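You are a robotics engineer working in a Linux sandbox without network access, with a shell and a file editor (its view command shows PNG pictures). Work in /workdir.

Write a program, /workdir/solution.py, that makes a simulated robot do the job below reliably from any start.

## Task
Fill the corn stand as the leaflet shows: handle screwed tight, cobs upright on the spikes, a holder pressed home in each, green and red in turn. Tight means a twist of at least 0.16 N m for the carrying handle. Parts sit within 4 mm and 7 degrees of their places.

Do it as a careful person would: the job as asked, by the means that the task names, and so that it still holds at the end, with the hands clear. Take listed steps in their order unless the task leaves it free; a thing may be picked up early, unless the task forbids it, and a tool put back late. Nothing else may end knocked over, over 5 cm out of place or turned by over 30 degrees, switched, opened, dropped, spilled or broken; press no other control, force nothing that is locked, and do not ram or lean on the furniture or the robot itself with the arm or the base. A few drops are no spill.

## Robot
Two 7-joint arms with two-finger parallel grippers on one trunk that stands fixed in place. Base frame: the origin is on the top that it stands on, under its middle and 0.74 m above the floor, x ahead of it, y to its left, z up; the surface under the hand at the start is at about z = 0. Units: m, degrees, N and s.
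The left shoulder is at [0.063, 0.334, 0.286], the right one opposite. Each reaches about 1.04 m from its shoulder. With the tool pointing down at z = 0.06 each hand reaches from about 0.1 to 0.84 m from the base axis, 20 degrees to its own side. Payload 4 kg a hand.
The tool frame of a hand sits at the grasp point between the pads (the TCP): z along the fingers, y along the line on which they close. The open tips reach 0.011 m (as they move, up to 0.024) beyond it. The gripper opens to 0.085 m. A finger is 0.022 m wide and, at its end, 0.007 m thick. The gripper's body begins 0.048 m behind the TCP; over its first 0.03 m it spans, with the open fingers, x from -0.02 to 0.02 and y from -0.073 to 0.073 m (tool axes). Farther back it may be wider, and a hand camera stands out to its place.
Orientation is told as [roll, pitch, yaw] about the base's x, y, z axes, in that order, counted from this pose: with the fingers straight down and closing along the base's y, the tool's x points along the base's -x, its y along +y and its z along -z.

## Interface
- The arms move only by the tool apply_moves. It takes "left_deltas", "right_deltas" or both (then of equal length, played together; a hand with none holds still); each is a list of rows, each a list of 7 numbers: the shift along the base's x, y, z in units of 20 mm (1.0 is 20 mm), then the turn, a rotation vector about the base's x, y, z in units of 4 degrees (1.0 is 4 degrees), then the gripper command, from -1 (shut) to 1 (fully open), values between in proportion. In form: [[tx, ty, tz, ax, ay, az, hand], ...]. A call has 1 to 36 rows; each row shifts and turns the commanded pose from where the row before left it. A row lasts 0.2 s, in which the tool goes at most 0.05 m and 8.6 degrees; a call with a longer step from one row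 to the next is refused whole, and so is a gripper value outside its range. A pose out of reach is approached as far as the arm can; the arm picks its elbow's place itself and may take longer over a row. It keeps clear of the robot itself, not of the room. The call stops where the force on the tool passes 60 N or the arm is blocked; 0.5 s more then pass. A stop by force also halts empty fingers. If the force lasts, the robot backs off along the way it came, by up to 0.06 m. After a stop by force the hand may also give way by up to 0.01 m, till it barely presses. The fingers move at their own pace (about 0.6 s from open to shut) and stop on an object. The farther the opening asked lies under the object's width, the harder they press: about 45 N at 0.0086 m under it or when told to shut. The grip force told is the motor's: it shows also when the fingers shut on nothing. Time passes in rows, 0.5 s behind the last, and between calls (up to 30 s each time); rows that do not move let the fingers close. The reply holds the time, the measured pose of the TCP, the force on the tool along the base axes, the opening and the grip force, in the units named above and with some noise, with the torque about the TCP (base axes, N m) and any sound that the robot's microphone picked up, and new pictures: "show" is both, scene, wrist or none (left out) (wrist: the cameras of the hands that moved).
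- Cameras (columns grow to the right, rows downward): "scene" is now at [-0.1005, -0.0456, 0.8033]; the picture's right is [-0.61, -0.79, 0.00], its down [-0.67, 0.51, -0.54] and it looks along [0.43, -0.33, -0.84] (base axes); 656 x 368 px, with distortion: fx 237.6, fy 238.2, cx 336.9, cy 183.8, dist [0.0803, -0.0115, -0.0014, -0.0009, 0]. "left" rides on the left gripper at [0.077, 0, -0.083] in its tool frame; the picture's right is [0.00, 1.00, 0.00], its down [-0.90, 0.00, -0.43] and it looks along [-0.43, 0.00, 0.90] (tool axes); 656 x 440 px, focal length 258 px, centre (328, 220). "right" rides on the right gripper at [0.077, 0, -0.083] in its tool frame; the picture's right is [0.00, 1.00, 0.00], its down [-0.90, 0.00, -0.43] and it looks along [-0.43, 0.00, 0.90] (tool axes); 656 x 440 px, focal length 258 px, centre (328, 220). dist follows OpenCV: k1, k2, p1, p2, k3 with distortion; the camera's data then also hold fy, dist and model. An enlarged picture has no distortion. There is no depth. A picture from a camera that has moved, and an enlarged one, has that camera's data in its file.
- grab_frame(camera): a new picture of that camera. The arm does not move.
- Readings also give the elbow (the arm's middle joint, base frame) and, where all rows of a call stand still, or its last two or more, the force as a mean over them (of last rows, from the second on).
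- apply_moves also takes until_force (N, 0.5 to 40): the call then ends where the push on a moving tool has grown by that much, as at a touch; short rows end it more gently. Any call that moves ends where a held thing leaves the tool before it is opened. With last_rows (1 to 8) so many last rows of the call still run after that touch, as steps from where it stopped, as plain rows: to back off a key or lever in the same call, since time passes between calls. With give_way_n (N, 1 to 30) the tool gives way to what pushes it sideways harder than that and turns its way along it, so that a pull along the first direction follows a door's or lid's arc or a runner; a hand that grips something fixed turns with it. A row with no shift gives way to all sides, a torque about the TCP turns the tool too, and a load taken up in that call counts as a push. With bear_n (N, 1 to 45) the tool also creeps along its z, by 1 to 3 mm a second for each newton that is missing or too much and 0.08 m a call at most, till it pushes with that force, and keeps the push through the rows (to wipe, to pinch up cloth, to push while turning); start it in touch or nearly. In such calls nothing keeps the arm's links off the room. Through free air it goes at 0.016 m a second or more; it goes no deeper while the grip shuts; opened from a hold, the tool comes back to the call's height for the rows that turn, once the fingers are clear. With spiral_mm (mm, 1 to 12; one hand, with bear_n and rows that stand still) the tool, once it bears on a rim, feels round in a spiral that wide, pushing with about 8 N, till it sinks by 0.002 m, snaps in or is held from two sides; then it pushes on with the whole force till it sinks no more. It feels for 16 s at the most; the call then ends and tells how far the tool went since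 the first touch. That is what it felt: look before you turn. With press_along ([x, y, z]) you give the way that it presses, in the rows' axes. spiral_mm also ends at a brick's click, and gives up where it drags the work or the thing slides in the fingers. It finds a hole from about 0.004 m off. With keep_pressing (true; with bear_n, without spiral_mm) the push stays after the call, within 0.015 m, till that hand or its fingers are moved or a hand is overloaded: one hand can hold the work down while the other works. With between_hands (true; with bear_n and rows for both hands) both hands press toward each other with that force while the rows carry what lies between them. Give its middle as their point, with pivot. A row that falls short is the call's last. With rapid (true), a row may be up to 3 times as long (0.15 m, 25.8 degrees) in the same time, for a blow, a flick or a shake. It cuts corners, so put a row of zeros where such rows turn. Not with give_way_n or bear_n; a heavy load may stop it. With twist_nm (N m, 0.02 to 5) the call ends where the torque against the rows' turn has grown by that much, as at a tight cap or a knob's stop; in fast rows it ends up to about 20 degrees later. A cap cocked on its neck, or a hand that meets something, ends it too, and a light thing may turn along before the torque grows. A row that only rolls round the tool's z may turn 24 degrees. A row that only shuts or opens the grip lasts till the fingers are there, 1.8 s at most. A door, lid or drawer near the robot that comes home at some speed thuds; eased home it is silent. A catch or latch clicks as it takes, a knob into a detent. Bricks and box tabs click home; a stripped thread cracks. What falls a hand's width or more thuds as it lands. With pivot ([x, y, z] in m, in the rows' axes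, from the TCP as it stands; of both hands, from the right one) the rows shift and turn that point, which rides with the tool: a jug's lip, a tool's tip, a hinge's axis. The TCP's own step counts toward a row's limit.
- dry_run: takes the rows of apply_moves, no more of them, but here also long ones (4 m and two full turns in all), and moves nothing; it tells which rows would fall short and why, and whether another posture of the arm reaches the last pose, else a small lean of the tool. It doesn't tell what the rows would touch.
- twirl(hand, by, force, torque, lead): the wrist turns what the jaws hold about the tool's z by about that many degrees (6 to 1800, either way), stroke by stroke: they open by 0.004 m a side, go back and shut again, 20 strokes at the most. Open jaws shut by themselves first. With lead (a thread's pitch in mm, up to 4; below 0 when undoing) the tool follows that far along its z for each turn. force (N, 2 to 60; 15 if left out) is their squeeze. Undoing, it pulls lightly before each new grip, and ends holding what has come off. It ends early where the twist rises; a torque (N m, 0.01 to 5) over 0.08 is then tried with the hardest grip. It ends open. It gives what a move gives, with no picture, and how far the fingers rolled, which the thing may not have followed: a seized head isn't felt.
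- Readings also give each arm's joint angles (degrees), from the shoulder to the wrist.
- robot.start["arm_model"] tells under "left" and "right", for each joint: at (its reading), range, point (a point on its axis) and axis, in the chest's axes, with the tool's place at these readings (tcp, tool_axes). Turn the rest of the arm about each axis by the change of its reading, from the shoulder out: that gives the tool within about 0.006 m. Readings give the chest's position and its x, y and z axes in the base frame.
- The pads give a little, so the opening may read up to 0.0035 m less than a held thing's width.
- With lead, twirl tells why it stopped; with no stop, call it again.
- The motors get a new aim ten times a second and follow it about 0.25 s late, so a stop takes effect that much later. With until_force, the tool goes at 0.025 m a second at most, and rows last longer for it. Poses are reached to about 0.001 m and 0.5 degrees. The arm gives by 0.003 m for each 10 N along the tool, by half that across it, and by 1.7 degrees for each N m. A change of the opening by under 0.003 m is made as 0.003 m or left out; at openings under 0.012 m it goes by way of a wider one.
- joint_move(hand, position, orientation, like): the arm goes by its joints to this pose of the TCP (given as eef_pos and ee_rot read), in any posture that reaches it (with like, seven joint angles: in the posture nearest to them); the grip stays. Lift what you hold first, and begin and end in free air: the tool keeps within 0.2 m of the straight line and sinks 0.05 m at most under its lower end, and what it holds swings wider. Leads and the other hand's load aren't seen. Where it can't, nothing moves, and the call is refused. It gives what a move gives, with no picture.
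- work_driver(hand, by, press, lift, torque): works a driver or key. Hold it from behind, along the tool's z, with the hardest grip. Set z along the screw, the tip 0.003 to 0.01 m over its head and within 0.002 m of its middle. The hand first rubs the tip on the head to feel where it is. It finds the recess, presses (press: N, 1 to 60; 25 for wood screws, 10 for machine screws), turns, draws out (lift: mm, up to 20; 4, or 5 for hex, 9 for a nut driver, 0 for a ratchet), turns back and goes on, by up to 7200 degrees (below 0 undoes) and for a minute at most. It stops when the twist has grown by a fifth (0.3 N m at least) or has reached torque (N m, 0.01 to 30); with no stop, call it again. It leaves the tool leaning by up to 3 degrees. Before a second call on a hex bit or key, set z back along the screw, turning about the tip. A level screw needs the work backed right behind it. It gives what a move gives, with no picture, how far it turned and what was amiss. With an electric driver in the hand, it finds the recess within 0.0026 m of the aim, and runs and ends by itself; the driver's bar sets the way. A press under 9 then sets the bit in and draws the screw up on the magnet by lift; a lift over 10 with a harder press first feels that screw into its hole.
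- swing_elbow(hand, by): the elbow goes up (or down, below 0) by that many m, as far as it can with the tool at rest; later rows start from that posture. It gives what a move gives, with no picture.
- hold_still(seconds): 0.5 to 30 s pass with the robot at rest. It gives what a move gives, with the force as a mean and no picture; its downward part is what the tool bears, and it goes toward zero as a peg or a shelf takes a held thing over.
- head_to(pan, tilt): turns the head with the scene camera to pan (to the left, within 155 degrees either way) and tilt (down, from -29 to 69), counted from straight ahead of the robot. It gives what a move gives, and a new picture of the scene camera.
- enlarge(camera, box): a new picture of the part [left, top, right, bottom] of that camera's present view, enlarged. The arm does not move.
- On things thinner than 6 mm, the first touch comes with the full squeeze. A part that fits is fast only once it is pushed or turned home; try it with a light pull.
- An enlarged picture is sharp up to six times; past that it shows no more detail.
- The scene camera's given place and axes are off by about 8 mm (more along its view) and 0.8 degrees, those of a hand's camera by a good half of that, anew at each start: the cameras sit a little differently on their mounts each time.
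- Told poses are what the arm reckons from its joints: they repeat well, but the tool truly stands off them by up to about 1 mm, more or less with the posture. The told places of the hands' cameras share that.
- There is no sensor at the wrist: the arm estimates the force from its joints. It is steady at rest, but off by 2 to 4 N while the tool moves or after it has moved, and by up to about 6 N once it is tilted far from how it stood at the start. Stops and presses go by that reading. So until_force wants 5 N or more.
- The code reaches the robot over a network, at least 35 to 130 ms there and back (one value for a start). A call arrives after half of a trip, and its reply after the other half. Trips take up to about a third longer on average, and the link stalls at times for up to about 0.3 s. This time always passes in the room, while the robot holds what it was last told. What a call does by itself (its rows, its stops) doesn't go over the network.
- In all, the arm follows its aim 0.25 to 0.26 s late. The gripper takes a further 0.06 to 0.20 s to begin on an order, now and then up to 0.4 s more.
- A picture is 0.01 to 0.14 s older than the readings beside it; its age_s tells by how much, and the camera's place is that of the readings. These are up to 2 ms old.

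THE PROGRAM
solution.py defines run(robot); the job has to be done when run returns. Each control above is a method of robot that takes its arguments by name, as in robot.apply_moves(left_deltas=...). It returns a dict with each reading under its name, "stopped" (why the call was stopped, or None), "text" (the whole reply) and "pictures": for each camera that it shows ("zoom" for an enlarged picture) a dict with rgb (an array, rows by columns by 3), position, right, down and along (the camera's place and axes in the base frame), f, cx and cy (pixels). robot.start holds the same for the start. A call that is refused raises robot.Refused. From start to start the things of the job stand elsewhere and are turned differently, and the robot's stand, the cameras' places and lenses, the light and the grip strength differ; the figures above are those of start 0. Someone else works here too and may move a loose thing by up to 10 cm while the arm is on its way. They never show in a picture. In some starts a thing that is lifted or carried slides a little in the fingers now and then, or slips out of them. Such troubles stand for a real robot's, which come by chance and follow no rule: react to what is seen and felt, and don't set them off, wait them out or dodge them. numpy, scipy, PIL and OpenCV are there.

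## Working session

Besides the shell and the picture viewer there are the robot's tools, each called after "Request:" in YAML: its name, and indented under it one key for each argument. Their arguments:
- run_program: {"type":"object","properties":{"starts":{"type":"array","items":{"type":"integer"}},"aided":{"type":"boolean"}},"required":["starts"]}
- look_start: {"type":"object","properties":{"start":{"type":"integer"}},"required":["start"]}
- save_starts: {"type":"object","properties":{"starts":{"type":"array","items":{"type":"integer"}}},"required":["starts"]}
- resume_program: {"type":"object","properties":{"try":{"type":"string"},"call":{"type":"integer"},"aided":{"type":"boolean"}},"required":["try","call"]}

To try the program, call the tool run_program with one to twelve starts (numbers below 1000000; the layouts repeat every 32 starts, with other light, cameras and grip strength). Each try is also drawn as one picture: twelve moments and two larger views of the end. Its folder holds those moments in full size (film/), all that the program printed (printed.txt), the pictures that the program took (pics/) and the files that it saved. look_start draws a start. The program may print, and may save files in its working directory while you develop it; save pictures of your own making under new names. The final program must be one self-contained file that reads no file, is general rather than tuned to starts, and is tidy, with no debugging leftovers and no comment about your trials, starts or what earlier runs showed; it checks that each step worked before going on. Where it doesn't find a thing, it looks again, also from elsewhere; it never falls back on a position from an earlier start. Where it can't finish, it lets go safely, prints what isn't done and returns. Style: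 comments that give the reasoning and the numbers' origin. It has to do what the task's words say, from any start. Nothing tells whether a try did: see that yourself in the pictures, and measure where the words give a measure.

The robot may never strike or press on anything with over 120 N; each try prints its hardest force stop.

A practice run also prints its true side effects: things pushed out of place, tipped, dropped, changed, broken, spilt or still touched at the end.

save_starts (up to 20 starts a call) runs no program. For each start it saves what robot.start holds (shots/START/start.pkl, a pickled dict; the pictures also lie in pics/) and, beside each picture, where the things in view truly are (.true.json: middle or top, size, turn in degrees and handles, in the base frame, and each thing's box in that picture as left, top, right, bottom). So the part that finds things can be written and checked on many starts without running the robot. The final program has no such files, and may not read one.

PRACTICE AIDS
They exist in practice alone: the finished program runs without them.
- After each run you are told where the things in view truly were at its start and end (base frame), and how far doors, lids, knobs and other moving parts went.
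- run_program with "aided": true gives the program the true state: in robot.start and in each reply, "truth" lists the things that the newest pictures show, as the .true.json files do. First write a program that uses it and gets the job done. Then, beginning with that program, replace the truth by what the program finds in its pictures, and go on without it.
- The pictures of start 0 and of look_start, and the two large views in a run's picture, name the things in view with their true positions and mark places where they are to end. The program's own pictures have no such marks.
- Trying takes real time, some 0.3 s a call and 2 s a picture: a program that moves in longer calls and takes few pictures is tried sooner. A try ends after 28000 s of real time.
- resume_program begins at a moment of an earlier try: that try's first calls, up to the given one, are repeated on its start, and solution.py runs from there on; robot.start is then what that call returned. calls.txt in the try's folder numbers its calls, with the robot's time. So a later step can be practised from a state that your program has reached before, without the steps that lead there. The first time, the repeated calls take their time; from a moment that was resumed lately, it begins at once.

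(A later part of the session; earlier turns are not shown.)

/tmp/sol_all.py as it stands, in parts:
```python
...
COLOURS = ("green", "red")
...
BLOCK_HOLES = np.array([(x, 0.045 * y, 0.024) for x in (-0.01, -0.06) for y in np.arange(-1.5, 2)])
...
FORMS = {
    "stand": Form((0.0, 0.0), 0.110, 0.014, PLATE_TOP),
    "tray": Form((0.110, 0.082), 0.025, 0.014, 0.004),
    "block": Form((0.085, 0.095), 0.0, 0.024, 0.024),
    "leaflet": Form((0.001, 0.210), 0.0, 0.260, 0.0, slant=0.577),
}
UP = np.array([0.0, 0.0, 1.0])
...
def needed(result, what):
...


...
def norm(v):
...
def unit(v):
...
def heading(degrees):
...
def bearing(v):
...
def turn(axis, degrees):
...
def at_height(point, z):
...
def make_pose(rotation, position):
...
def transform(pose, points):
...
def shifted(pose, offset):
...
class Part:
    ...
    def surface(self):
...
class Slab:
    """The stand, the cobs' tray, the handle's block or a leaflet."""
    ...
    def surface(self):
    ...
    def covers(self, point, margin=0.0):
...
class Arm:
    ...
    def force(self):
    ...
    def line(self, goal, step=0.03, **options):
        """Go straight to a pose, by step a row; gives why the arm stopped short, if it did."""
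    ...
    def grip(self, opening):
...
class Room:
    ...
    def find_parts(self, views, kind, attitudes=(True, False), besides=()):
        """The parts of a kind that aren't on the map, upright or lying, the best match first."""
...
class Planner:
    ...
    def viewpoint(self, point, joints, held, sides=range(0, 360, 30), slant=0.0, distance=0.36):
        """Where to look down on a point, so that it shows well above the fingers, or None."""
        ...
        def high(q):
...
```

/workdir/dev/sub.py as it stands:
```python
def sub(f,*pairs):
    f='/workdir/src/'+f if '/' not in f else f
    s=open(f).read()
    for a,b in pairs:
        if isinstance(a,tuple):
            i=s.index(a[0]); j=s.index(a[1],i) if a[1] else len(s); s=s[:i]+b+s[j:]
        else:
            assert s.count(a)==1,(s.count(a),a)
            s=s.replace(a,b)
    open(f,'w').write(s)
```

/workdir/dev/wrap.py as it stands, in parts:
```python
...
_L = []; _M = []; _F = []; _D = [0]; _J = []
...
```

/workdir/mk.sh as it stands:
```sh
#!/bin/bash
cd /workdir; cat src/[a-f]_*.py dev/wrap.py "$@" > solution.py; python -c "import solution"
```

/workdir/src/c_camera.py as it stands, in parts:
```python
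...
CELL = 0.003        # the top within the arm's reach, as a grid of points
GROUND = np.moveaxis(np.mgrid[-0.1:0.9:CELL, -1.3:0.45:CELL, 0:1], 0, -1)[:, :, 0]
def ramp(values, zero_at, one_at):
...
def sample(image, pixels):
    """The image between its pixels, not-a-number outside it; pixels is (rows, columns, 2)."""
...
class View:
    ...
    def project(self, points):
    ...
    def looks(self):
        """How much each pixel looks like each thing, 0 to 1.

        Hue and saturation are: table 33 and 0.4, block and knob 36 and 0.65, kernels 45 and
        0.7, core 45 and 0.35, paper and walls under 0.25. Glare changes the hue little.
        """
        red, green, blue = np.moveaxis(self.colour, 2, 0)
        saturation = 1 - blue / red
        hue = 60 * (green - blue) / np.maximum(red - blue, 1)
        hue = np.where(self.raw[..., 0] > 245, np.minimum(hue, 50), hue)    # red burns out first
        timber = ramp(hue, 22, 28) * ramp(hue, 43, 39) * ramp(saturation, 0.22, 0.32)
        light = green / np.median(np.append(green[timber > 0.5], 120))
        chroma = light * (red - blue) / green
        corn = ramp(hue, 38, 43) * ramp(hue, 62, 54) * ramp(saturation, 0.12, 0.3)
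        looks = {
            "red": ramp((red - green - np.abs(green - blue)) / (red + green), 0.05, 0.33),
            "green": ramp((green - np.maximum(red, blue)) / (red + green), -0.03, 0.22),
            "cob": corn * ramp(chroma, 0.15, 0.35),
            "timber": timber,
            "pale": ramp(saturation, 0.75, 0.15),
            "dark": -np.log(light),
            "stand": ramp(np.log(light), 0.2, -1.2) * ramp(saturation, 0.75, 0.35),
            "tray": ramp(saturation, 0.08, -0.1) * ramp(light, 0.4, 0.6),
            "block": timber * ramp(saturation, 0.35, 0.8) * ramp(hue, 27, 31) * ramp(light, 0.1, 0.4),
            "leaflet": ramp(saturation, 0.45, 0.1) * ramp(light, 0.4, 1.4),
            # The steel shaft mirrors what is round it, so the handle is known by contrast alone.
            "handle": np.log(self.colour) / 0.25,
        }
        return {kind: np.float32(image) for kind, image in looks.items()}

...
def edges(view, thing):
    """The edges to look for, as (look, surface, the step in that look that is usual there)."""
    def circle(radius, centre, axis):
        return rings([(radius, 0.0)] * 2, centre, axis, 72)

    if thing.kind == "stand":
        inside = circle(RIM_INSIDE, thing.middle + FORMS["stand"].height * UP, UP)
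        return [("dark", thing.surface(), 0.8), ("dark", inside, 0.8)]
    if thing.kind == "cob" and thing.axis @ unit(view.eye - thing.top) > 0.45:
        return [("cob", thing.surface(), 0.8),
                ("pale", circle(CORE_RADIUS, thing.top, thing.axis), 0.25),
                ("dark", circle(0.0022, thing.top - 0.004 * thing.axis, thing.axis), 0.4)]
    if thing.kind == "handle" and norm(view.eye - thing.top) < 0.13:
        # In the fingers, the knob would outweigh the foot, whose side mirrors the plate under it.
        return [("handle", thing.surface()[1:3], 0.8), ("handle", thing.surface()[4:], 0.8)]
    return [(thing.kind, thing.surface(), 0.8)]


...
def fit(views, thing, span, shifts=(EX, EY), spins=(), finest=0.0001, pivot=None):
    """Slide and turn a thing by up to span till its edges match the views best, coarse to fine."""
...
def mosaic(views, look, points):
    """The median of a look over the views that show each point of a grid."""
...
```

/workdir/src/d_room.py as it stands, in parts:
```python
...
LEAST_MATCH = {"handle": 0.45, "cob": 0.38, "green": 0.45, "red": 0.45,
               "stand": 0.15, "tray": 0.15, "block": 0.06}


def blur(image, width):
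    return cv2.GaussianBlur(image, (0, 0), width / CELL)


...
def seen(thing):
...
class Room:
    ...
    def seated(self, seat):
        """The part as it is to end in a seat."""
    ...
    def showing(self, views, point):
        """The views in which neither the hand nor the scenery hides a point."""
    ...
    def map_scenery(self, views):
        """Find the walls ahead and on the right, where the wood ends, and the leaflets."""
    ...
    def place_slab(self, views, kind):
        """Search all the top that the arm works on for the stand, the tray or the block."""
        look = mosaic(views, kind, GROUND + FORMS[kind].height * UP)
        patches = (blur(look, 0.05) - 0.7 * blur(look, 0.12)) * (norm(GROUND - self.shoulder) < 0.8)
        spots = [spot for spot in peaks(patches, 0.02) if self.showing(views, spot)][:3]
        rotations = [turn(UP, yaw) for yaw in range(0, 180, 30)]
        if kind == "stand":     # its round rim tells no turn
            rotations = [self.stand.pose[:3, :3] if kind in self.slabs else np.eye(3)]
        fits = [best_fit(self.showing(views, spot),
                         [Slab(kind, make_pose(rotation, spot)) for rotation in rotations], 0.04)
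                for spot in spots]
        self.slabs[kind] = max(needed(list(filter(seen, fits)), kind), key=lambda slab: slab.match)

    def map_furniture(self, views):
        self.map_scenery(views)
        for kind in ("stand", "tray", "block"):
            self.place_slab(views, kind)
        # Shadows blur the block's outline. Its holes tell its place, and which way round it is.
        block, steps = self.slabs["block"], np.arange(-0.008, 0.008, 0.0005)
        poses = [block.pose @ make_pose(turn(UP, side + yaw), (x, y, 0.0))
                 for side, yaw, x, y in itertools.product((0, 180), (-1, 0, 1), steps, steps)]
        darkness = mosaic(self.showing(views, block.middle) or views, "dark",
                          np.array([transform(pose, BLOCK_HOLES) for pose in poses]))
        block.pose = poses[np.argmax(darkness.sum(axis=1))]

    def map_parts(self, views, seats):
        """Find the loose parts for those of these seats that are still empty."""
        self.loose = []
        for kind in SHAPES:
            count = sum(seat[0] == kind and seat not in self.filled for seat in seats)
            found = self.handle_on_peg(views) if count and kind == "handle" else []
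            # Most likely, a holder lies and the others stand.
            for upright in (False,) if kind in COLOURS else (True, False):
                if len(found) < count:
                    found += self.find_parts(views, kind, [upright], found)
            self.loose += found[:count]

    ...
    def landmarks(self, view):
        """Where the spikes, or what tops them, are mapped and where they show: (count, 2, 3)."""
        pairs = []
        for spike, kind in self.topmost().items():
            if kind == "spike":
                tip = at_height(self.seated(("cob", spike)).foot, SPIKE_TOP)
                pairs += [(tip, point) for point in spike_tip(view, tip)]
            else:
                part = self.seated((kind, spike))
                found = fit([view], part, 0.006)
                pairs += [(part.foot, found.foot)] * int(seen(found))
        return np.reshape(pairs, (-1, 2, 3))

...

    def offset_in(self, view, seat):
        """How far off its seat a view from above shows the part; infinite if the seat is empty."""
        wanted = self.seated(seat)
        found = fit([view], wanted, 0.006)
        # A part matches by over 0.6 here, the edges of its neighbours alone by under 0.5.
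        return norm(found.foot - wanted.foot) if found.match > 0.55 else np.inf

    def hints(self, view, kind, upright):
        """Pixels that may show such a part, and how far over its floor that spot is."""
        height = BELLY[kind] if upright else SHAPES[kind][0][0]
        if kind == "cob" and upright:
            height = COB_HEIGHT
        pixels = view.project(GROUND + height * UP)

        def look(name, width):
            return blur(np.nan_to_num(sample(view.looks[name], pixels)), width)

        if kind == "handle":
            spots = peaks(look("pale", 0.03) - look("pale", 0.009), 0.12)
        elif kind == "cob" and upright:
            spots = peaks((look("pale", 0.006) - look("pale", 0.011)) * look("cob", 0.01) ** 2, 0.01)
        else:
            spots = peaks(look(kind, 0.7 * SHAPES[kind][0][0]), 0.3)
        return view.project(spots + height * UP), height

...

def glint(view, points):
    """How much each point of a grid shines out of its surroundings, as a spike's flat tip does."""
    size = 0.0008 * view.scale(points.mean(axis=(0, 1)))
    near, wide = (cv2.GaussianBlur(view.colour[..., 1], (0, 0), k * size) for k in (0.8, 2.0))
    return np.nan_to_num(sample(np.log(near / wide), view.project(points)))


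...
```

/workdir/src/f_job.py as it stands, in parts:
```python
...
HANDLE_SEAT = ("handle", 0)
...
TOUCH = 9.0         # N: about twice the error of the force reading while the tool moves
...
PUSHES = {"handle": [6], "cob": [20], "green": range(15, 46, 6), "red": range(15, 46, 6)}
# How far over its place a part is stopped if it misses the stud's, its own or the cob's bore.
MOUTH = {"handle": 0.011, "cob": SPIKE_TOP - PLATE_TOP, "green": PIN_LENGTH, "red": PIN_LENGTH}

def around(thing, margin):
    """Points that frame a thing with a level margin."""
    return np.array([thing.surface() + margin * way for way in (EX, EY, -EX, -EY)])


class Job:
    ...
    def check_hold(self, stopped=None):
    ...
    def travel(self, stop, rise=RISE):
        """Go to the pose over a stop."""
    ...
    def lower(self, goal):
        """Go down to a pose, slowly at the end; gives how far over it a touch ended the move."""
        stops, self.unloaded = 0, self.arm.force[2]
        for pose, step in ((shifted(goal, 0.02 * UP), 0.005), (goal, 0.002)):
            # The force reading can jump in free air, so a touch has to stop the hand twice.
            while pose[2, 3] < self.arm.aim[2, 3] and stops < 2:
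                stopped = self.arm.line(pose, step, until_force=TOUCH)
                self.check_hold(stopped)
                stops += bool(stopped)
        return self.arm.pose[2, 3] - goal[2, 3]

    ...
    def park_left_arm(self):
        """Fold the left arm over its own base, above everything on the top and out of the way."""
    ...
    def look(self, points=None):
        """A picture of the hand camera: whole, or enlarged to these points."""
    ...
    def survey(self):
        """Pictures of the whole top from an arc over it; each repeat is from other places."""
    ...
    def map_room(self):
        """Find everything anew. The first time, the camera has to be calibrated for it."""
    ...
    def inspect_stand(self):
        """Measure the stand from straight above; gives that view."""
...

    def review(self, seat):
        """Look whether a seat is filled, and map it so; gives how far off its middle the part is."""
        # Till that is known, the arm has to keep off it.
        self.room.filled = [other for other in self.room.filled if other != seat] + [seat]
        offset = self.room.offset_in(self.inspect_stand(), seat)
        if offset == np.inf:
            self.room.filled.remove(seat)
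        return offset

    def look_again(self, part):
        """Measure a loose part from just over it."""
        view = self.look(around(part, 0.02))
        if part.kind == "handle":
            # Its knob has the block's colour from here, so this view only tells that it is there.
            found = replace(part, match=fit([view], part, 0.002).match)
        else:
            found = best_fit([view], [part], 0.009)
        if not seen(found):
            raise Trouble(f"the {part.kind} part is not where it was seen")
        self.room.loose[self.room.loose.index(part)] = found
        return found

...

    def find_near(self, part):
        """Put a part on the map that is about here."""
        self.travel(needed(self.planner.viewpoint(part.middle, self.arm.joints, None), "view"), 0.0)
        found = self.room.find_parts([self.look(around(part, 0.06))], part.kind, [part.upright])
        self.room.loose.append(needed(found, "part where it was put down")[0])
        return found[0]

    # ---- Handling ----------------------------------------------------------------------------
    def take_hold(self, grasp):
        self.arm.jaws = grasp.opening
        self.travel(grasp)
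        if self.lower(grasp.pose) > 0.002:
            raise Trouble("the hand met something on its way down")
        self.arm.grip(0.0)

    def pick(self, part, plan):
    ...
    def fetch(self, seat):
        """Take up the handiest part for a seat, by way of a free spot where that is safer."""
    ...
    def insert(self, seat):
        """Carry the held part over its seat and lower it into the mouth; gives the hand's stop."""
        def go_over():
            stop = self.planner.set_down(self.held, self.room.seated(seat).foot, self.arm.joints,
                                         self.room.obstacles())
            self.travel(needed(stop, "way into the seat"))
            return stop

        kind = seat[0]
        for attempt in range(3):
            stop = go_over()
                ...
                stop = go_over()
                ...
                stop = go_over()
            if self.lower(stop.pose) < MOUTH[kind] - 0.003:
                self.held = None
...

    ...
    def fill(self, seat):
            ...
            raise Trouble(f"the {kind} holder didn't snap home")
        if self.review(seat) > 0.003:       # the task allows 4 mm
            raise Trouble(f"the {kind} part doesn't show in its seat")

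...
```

```bash
cd /workdir/dev && python - <<'E'
from sub import sub
sub('c_camera.py',
('''            "block": timber * ramp(saturation, 0.35, 0.8) * ramp(hue, 27, 31) * ramp(light, 0.1, 0.4),
''',''),
('''            # The steel shaft mirrors what is round it, so the handle is known by contrast alone.
            "handle": np.log(self.colour) / 0.25,
''','''            "any": np.log(self.colour) / 0.25,      # for edges of whatever colours
'''),
('''        return [("handle", thing.surface()[1:3], 0.8), ("handle", thing.surface()[4:], 0.8)]
    return [(thing.kind, thing.surface(), 0.8)]
''','''        return [("any", thing.surface()[1:3], 0.8), ("any", thing.surface()[4:], 0.8)]
    # Steel mirrors what is round it, the block is wood on wood, and the tray pales in bright light.
    looks = {"handle": ["any"], "block": ["any"], "tray": ["tray", "any"]}
    return [(look, thing.surface(), 0.8) for look in looks.get(thing.kind, [thing.kind])]
'''))
sub('d_room.py',
('"stand": 0.15, "tray": 0.15, "block": 0.06}','"stand": 0.15, "tray": 0.35, "block": 0.5}'),
('for the stand, the tray or the block."""','for the stand or the tray."""'),
(('    def map_furniture','    def map_parts'),'''    def place_block(self, views):
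        """Find the block by the pattern of its holes; its outline tells which way round it is."""
        guesses = [guess for view in views for guess in hole_patterns(view)
                   if self.showing([view], guess.middle)]
        fits = [fit(self.showing(views, guess.middle), guess, 0.006, finest=0.001)
                for guess in guesses]
        scores = {block: block.match + guess.match for block, guess in zip(fits, guesses)
                  if seen(block)}
        block = max(needed(scores, "block"), key=scores.get)
        steps = np.arange(-0.006, 0.006, 0.0005)
        poses = [block.pose @ make_pose(turn(UP, yaw), (x, y, 0.0))
                 for yaw, x, y in itertools.product(np.arange(-2, 2.1, 0.5), steps, steps)]
        darkness = mosaic(self.showing(views, block.middle) or views, "dark",
                          np.array([transform(pose, BLOCK_HOLES) for pose in poses]))
        self.slabs["block"] = replace(block, pose=poses[np.argmax(darkness.sum(axis=1))])

    def map_furniture(self, views):
        self.map_scenery(views)
        self.place_slab(views, "stand")
        self.place_slab(views, "tray")
        self.place_block(views)

'''),
('''                pairs += [(part.foot, found.foot)] * int(seen(found))
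''','''                pairs += [(part.foot, found.foot)] * int(found.match > IN_SEAT)
'''),
(('    def offset_in','    def hints'),'''    def shows_filled(self, view, seat):
        """Whether a view from above shows the part within 3 mm of its place; the task allows 4."""
        wanted = self.seated(seat)
        found = fit([view], wanted, 0.006)
        return found.match > IN_SEAT and norm(found.foot - wanted.foot) < 0.003

    def is_stuck(self, part):
        """Whether a holder stands beside the block's holes, so with its pin in the wood."""
        holes = transform(self.slabs["block"].pose, BLOCK_HOLES)
        return (part.kind in COLOURS and part.upright and self.slabs["block"].covers(part.foot)
                and norm((holes - part.foot)[:, :2]).min() > 0.003)     # the holes' radius

'''),
('''

def blur(''','''
IN_SEAT = 0.25      # at a seat, a part matches by 0.4 even in glare, and an empty seat by 0.1


def blur('''),
('def glint(','''def hole_patterns(view):
    """The block where a view shows its holes best, once for each way round."""
    def best(yaw):
        cells = np.round(BLOCK_HOLES @ turn(UP, yaw).T / CELL).astype(int)
        score = sum(np.roll(specks, -cell[:2], axis=(0, 1)) for cell in cells).ravel()
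        pose = make_pose(turn(UP, yaw), GROUND.reshape(-1, 3)[score.argmax()])
        return Slab("block", pose, score.max())

    pixels = view.project(GROUND + FORMS["block"].height * UP)
    dark = np.nan_to_num(sample(view.looks["dark"], pixels))
    specks = np.clip(dark - cv2.medianBlur(dark, 5), -0.2, 0.2)
    # Print has darker specks than the holes are, but no calm wood round them.
    specks = np.minimum(blur(specks, 0.002), 0.08) - blur(np.abs(specks), 0.012)
    return [max(map(best, range(first, first + 180, 2)), key=lambda slab: slab.match)
            for first in (0, 180)]


def glint('''))
s=open('/workdir/src/d_room.py').read().replace('0.5}\n\nIN_SEAT','0.5}\nIN_SEAT'); open('/workdir/src/d_room.py','w').write(s)
sub('f_job.py',
(('# How far over its place a part is stopped','\n\ndef around'),'''# A part that is stopped higher over its place than this has missed the bore: the stud, the spike
# and the pin stand 11, 31 and 16 mm high.
MISSED = {"handle": 0.0095, "cob": 0.028, "green": 0.013, "red": 0.013}
'''),
('self.lower(stop.pose) < MOUTH[kind] - 0.003','self.lower(stop.pose) < MISSED[kind]'),
(('        stops, self.unloaded = 0','        return self.arm.pose[2, 3] - goal'),'''        def touches():
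            # The force reading can jump in free air, but hardly twice at one height or thrice.
            return len(stops) > 2 or len(stops) == 2 and stops[0] - stops[1] < 0.003

        stops, self.unloaded = [], self.arm.force[2]
        for pose, step in ((shifted(goal, 0.02 * UP), 0.005), (goal, 0.002)):
            while pose[2, 3] < self.arm.aim[2, 3] and not touches():
                stopped = self.arm.line(pose, step, until_force=TOUCH)
                self.check_hold(stopped)
                if stopped:
                    stops.append(self.arm.pose[2, 3])
'''),
(('    def review','    def look_again'),'''    def review(self, *seats):
        """Look whether seats are filled, and map them so; gives the empty ones."""
        others = [seat for seat in self.room.filled if seat not in seats]
        self.room.filled = others + list(seats)     # till that is known, the arm keeps off them
        view = self.inspect_stand()
        empty = [seat for seat in seats if not self.room.shows_filled(view, seat)]
        self.room.filled = others + [seat for seat in seats if seat not in empty]
        return empty

'''),
('''        if self.review(seat) > 0.003:       # the task allows 4 mm
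''','''        if self.review(seat):
'''),
)
E
python t_sv.py '020*' | cut -c1-90; AUG=200 python t_sv.py '020*' '019*' | cut -c1-90; python t_press.py '020*' green red | tail -30 | cut -c1-250; python t_jm.py '020*' | tail -5
```

```text
start64 t13 stand 0/5 m0.59 tray 0/0 m0.62 block 0/-1 m0.80 sc 3 |h 1 m0.77 e0.7 |c 8 m0.5
start65 t14 stand 0/0 m0.85 tray 0/0 m0.77 block 0/1 m0.81 sc 0 |h 1 m0.81 e1.2 |c 8 m0.70
start66 t13 stand 0/-0 m0.63 tray 1/0 m0.79 block 0/0 m0.77 sc 0 |h 1 m0.81 e1.0 |c 8 m0.6
start67 t9 stand 0/-0 m0.83 tray 0/0 m0.73 block 0/-0 m0.81 sc 3 |h 1 m0.80 e2.7 |c 8 m0.5
start68 t16 stand 0/0 m0.60 tray 1/-0 m0.77 block 0/-0 m0.78 sc 0 |h 1 m0.79 e0.6 |c 8 m0.
start69 t15 stand 0/0 m0.86 tray 0/-0 m0.77 block 0/1 m0.81 sc 0 |h 1 m0.82 e0.9 |c 8 m0.7
start70 t13 stand 0/0 m0.81 tray 0/0 m0.75 block 1/-0 m0.81 sc 0 |h 1 m0.80 e1.2 |c 8 m0.6
start71 t12 stand 0/-0 m0.86 tray 0/0 m0.77 block 0/0 m0.82 sc 0 |h 1 m0.81 e1.4 |c 8 m0.7
start72 t12 stand 0/-0 m0.62 tray 1/0 m0.80 block 0/0 m0.81 sc 0 |h 1 m0.82 e0.7 |c 8 m0.5
start64 t14 stand 0/5 m0.61 tray 0/0 m0.79 block 0/-1 m0.80 sc 3 |h 1 m0.77 e0.7 |c 8 m0.5
start65 t14 stand 0/0 m0.87 tray 0/0 m0.77 block 0/1 m0.81 sc 1 |h 1 m0.81 e1.2 |c 8 m0.74
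start66 t19 stand 0/-0 m0.65 tray 1/0 m0.79 block 0/0 m0.77 sc 0 |h 1 m0.81 e1.0 |c 8 m0.4
start67 t13 stand 0/-0 m0.85 tray 0/0 m0.73 block 0/-0 m0.80 sc 0 |h 1 m0.80 e2.5 |c 8 m0.
start68 t13 stand 0/0 m0.60 tray 39/-90 m0.56 block 0/-0 m0.78 sc 1 |h 1 m0.79 e0.6 |c 8 m
start69 t12 stand 0/0 m0.88 tray 0/0 m0.73 block 0/1 m0.79 sc 12 |h 1 m0.82 e0.8 |c 8 m0.6
start70 t12 stand 0/0 m0.83 tray 0/0 m0.76 block 1/-0 m0.81 sc 54 |h 1 m0.80 e1.5 |c 8 m0.
start71 t16 stand 0/-0 m0.90 tray 1/0 m0.78 block 0/0 m0.81 sc 3 |h 1 m0.82 e1.4 |c 8 m0.5
start72 t9 stand 0/-0 m0.66 tray 1/0 m0.79 block 0/0 m0.80 sc 9 |h 1 m0.82 e0.7 |c 8 m0.40
start34 t17 stand 0/-0 m0.67 tray 0/-0 m0.64 block 0/-0 m0.80 sc 3 |h 1 m0.82 e0.5 |c 8 m0
start37 t20 stand 1/0 m0.68 tray 0/-0 m0.77 block 0/0 m0.82 sc 3 |h 1 m0.82 e0.5 |c 8 m0.5
start38 t13 stand 0/-0 m0.83 tray 0/0 m0.74 block 0/0 m0.81 sc 6 |h 1 m0.80 e0.6 |c 8 m0.5
start39 t19 stand 0/0 m0.85 tray 1/-0 m0.77 block 0/-0 m0.80 sc 6 |h 1 m0.81 e0.6 |c 8 m0.
start40 t26 stand 0/-0 m0.68 tray 0/0 m0.67 block 0/-0 m0.79 sc 708 |h 1 m0.81 e0.6 |c 8 m
start62 t12 stand 0/0 m0.73 tray 0/0 m0.79 block 0/-0 m0.81 sc 51 |h 1 m0.80 e0.6 |c 8 m0.
start64 877 green0 touch [0.5 0.  5.4] [-2.  1.  0.] end [ 0.4  0.5 -0.2] [-2.  2.  5.] 15.5  snap 21 
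start64 1034 green4 touch [0.2 0.  4.6] [-3.  0. -0.] end [-0.1  0.5 -0.4] [-0.  1.  3.] 15.5  snap 15 
start64 1187 green6 touch [0.6 0.4 3.9] [-1.  0.  6.] end [ 0.7  0.7 -0.2] [-2.  0.  4.] 15.5  snap 15 
start65 801 green0 touch [ 0.3 -0.7  4.4] [2. 0. 9.] end [ 0.2 -0.9 -0.6] [ 3. -2.  5.] 15.3  snap 21 
start65 854 green2 touch [0.  0.2 4.1] [2. 1. 1.] end [ 0.1 -0.3 -1.3] [3. 1. 4.] 15.3  snap 21 
start65 976 green6 touch [-0.1 -0.3  5. ] [-2.  2.  2.] end [ 0.6  0.5 -1.3] [ 0. -0.  4.] 15.3  snap 27 
start65 1161 green4 touch [ 0.2 -0.2  3.1] [-2.  0.  8.] end [ 1.   0.1 -2.3] [2. 0. 5.] 15.6  snap 21 
start66 739 green4 touch [0.2 0.4 4.2] [ 0. -4. -4.] end [-0.3 -0.4 -0.7] [ 2. -2.  2.] 15.6  snap 15 
start66 854 green0 touch [0.6 0.3 3.9] [-1. -4.  8.] end [ 0.1  0.8 -1.3] [ 1. -1.  2.] 15.2  snap 21 
start66 970 green6 touch [ 0.5 -0.1  4.3] [-0. -2. -0.] end [ 0.2  0.6 -0.6] [ 0. -1.  3.] 15.6  snap 15 
start66 1184 green2 touch [ 0.2 -0.5  4.3] [-0. -2. -2.] end [ 1.  -0.6 -1.2] [ 1. -3.  2.] 15.6  snap 21 
start67 790 green0 touch [ 0.4 -0.7  3.2] [1. 3. 7.] end [-0.3 -1.  -1.4] [ 0. -0.  3.] 15.2  snap 15 
start67 933 green4 touch [-0.3  0.1  4.6] [ 2. -2. -3.] end [ 1.3  0.3 -0.3] [ 3. -1.  2.] 15.6  snap 15 
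start67 1073 green6 touch [ 0.  -0.6  5.1] [ 0.  1. -1.] end [ 0.8  0.  -1.6] [-0. -0.  1.] 15.6  snap 21 
start69 717 green2 touch [-0.2  0.4  4.1] [3. 4. 2.] end [-0.4  0.2 -0.5] [2. 4. 6.] 15.1  snap 21 
start69 933 green6 touch [-0.4  0.   4.6] [-0.  0. -2.] end [ 0.5 -0.2 -0.5] [-1. -1.  3.] 15.6  snap 15 
start69 1139 green4 touch [ 0.  -0.3  4.9] [-1. -1. -3.] end [0.5 0.1 0.2] [ 1. -2.  1.] 15.6  snap 15 
start69 1326 green0 touch [-0.2  0.2  8. ] [1. 3. 2.] end [ 0.1 -0.4  3.3] [2. 2. 7.] 15.1  snap 27 
start70 925 green6 touch [-0.2 -0.5  5. ] [-0. -0.  1.] end [ 0.7 -0.1 -0.7] [-0. -2.  5.] 15.1  snap 27 
start70 1127 green4 touch [ 0.1 -1.1  3.6] [ 0. -4.  9.] end [ 0.4 -1.  -1.8] [-1. -3.  5.] 15.1  snap 21 
start70 1225 green2 touch [-0.6 -1.   2.5] [ 1. -2.  6.] end [-0.5 -1.5 -4.2] [ 0. -1.  4.] 15.1  snap 27 
start70 1316 green0 touch [-0.7 -1.   4. ] [-0. -1.  1.] end [-0.9 -1.4 -4. ] [-0. -1.  5.] 15.1  snap 27 
start71 787 green4 touch [ 0.  -0.1  4.7] [ 0. -1.  1.] end [ 0.6 -0.3  0.5] [ 2. -2.  6.] 15.2  snap 21 
start71 904 green6 touch [-0.4  0.5  4.4] [ 3. -1.  2.] end [ 0.4  0.2 -1.9] [3. 2. 7.] 15.6  snap 27 
start71 990 green2 touch [-0.2 -0.3  3.4] [-0.  4.  7.] end [ 0.1 -0.5 -0.7] [-1.  0.  6.] 15.6  snap 15 
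start71 1171 green0 touch [0.  0.  3.7] [-1.  0.  1.] end [-0.2 -0.4 -1. ] [-2.  3.  5.] 15.6  snap 15 
start72 758 green4 touch [-0.1  0.2  4.4] [-2. -3. -3.] end [-0.1 -0.8 -0.4] [-1. -1.  2.] 15.6  snap 15 
start72 930 green2 touch [-0.2 -0.1  6. ] [-1. -2. -4.] end [ 0.3  0.1 -0.4] [-3. -1.  2.] 15.2  snap 27 
start72 982 green0 touch [-0.2  0.4  3.6] [-0.  0.  7.] end [-0.3 -0.2 -0.7] [-0. -1. -1.] 15.2  snap 15 
start72 1079 green6 touch [ 0.2 -0.6  5.2] [-1. -1. -3.] end [ 0.8  0.5 -0.1] [-2.  0.  4.] 15.6  snap 21 
95 REF [-54   0   3 124  78   4  18] [-68  17   0 126 107 -35   0]  dq 39 L 0.21 rot 40 dt 0.0 e 0.0 z 0.35 0.20 min 0.20
122 REF [-69 -14   1 132  79   5  21] [-79  10   0 129 114 -37   1]  dq 41 L 0.24 rot 46 dt 0.0 e 0.0 z 0.40 0.23 min 0.23
135 odd [-50  50   1  61  27  90  50] [-50   8   0  92   0  80  46] [-51  44   0  65  24  89  49] dq 42 L 0.26 rot 35 dt 1.4 e 221.0 z 0.19 0.34 min 0.19
139 odd [-54   4   0  85   0  81   0] [-29  -2   0  99   0  59   0] [-41  -2 -11  98  -1  59   1] dq 25 L 0.18 rot 29 dt 2.4 e 0.7 z 0.41 0.39 min 0.39
162 REF [-60  25   2 129  61  32  51] [-80  20   1 130 106 -23  22]  dq 55 L 0.19 rot 49 dt 0.0 e 0.0 z 0.12 0.15 min 0.12
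```

```bash
cd /workdir/dev && python - <<'E'
from sub import sub
sub('f_job.py',
(('    def find_near','    # ---- Handling'),'''    def close_views(self, point, size):
        """Enlarged pictures of what lies within size of a point, from three slants."""
        views, sides = [], range(0, 360, 30)
        for slant in (0, -15, 15):
            stop = self.planner.viewpoint(point, self.arm.joints, None, sides, slant)
            if stop:
                self.travel(stop, 0.0)
                views.append(self.look(point + size * heading(np.arange(0, 360, 30))))
                sides = [bearing(stop.pose[:3, 0])]
        return views

    def find_near(self, part):
        """Put a part on the map that is about here."""
        self.travel(needed(self.planner.viewpoint(part.middle, self.arm.joints, None), "view"), 0.0)
        found = self.room.find_parts([self.look(around(part, 0.06))], part.kind, [part.upright])
        self.room.loose.append(needed(found, "part where it was put down")[0])
        return found[0]

'''))
E
cat > x_drop.py <<'E'
import os
def _run(robot):
    J=Job(robot); J.park_left_arm(); J.map_room(); P=J.planner; R=J.room; A=J.arm
    k=int(os.getcwd().split('start')[-1]); rng=np.random.default_rng(k)
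    def drop(seat,frac):
        J.fetch(seat); o=J.origin; goal=R.seated(seat).foot
        d=at_height(goal-o.middle,0)*frac; lift=.11 if seat[0] in COLOURS else .0 if seat[0]=='handle' else .02
        A.line(shifted(A.aim,lift*UP+1e-4)); n=unit(d)*.02
        A.line(shifted(A.aim,d-n)); A.jaws=A.opening+.01; A.line(shifted(A.aim,2*n),.012); J.held=None; A.grip(.085); A.line(shifted(A.aim,.1*UP))
    for seat,frac in [(('green',0),rng.uniform(.4,1)),(('red',3),rng.uniform(.4,1)),(('cob',1),rng.uniform(.8,1)),(('cob',3),rng.uniform(.3,.8)),(('cob',2),rng.uniform(.05,.3)),(HANDLE_SEAT,(.03,.3,.6,.95)[k%4])]:
        try: drop(seat,frac)
        except (Trouble,robot.Refused) as e: print(seat,e); J.held=None; A.grip(.085); A.line(shifted(A.aim,.1*UP))
    n=len(_L); J.survey(); T=[]
    T0=[t for l in _L[:6] for t in l['truth']]
    for l in _L[n:]:
        for t in l['truth']:
            if 'centre' in t and t['name'].split()[-1] in('cob','holder','handle') and not any(u['name']==t['name'] and norm(np.subtract(u['centre'],t['centre']))<.004 for u in T+T0): T.append(t)
    for t in T:
        print(t['name'][-12:],t['centre'],t['tilt'])
        try: J.close_views(at_height(t['centre']+rng.normal(0,.01,3),.02),.13 if 'handle' in t['name'] else .08)
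        except Trouble as e: print(e)
E
cd ..; ./mk.sh dev/x_drop.py
```

```text
(no output)
```

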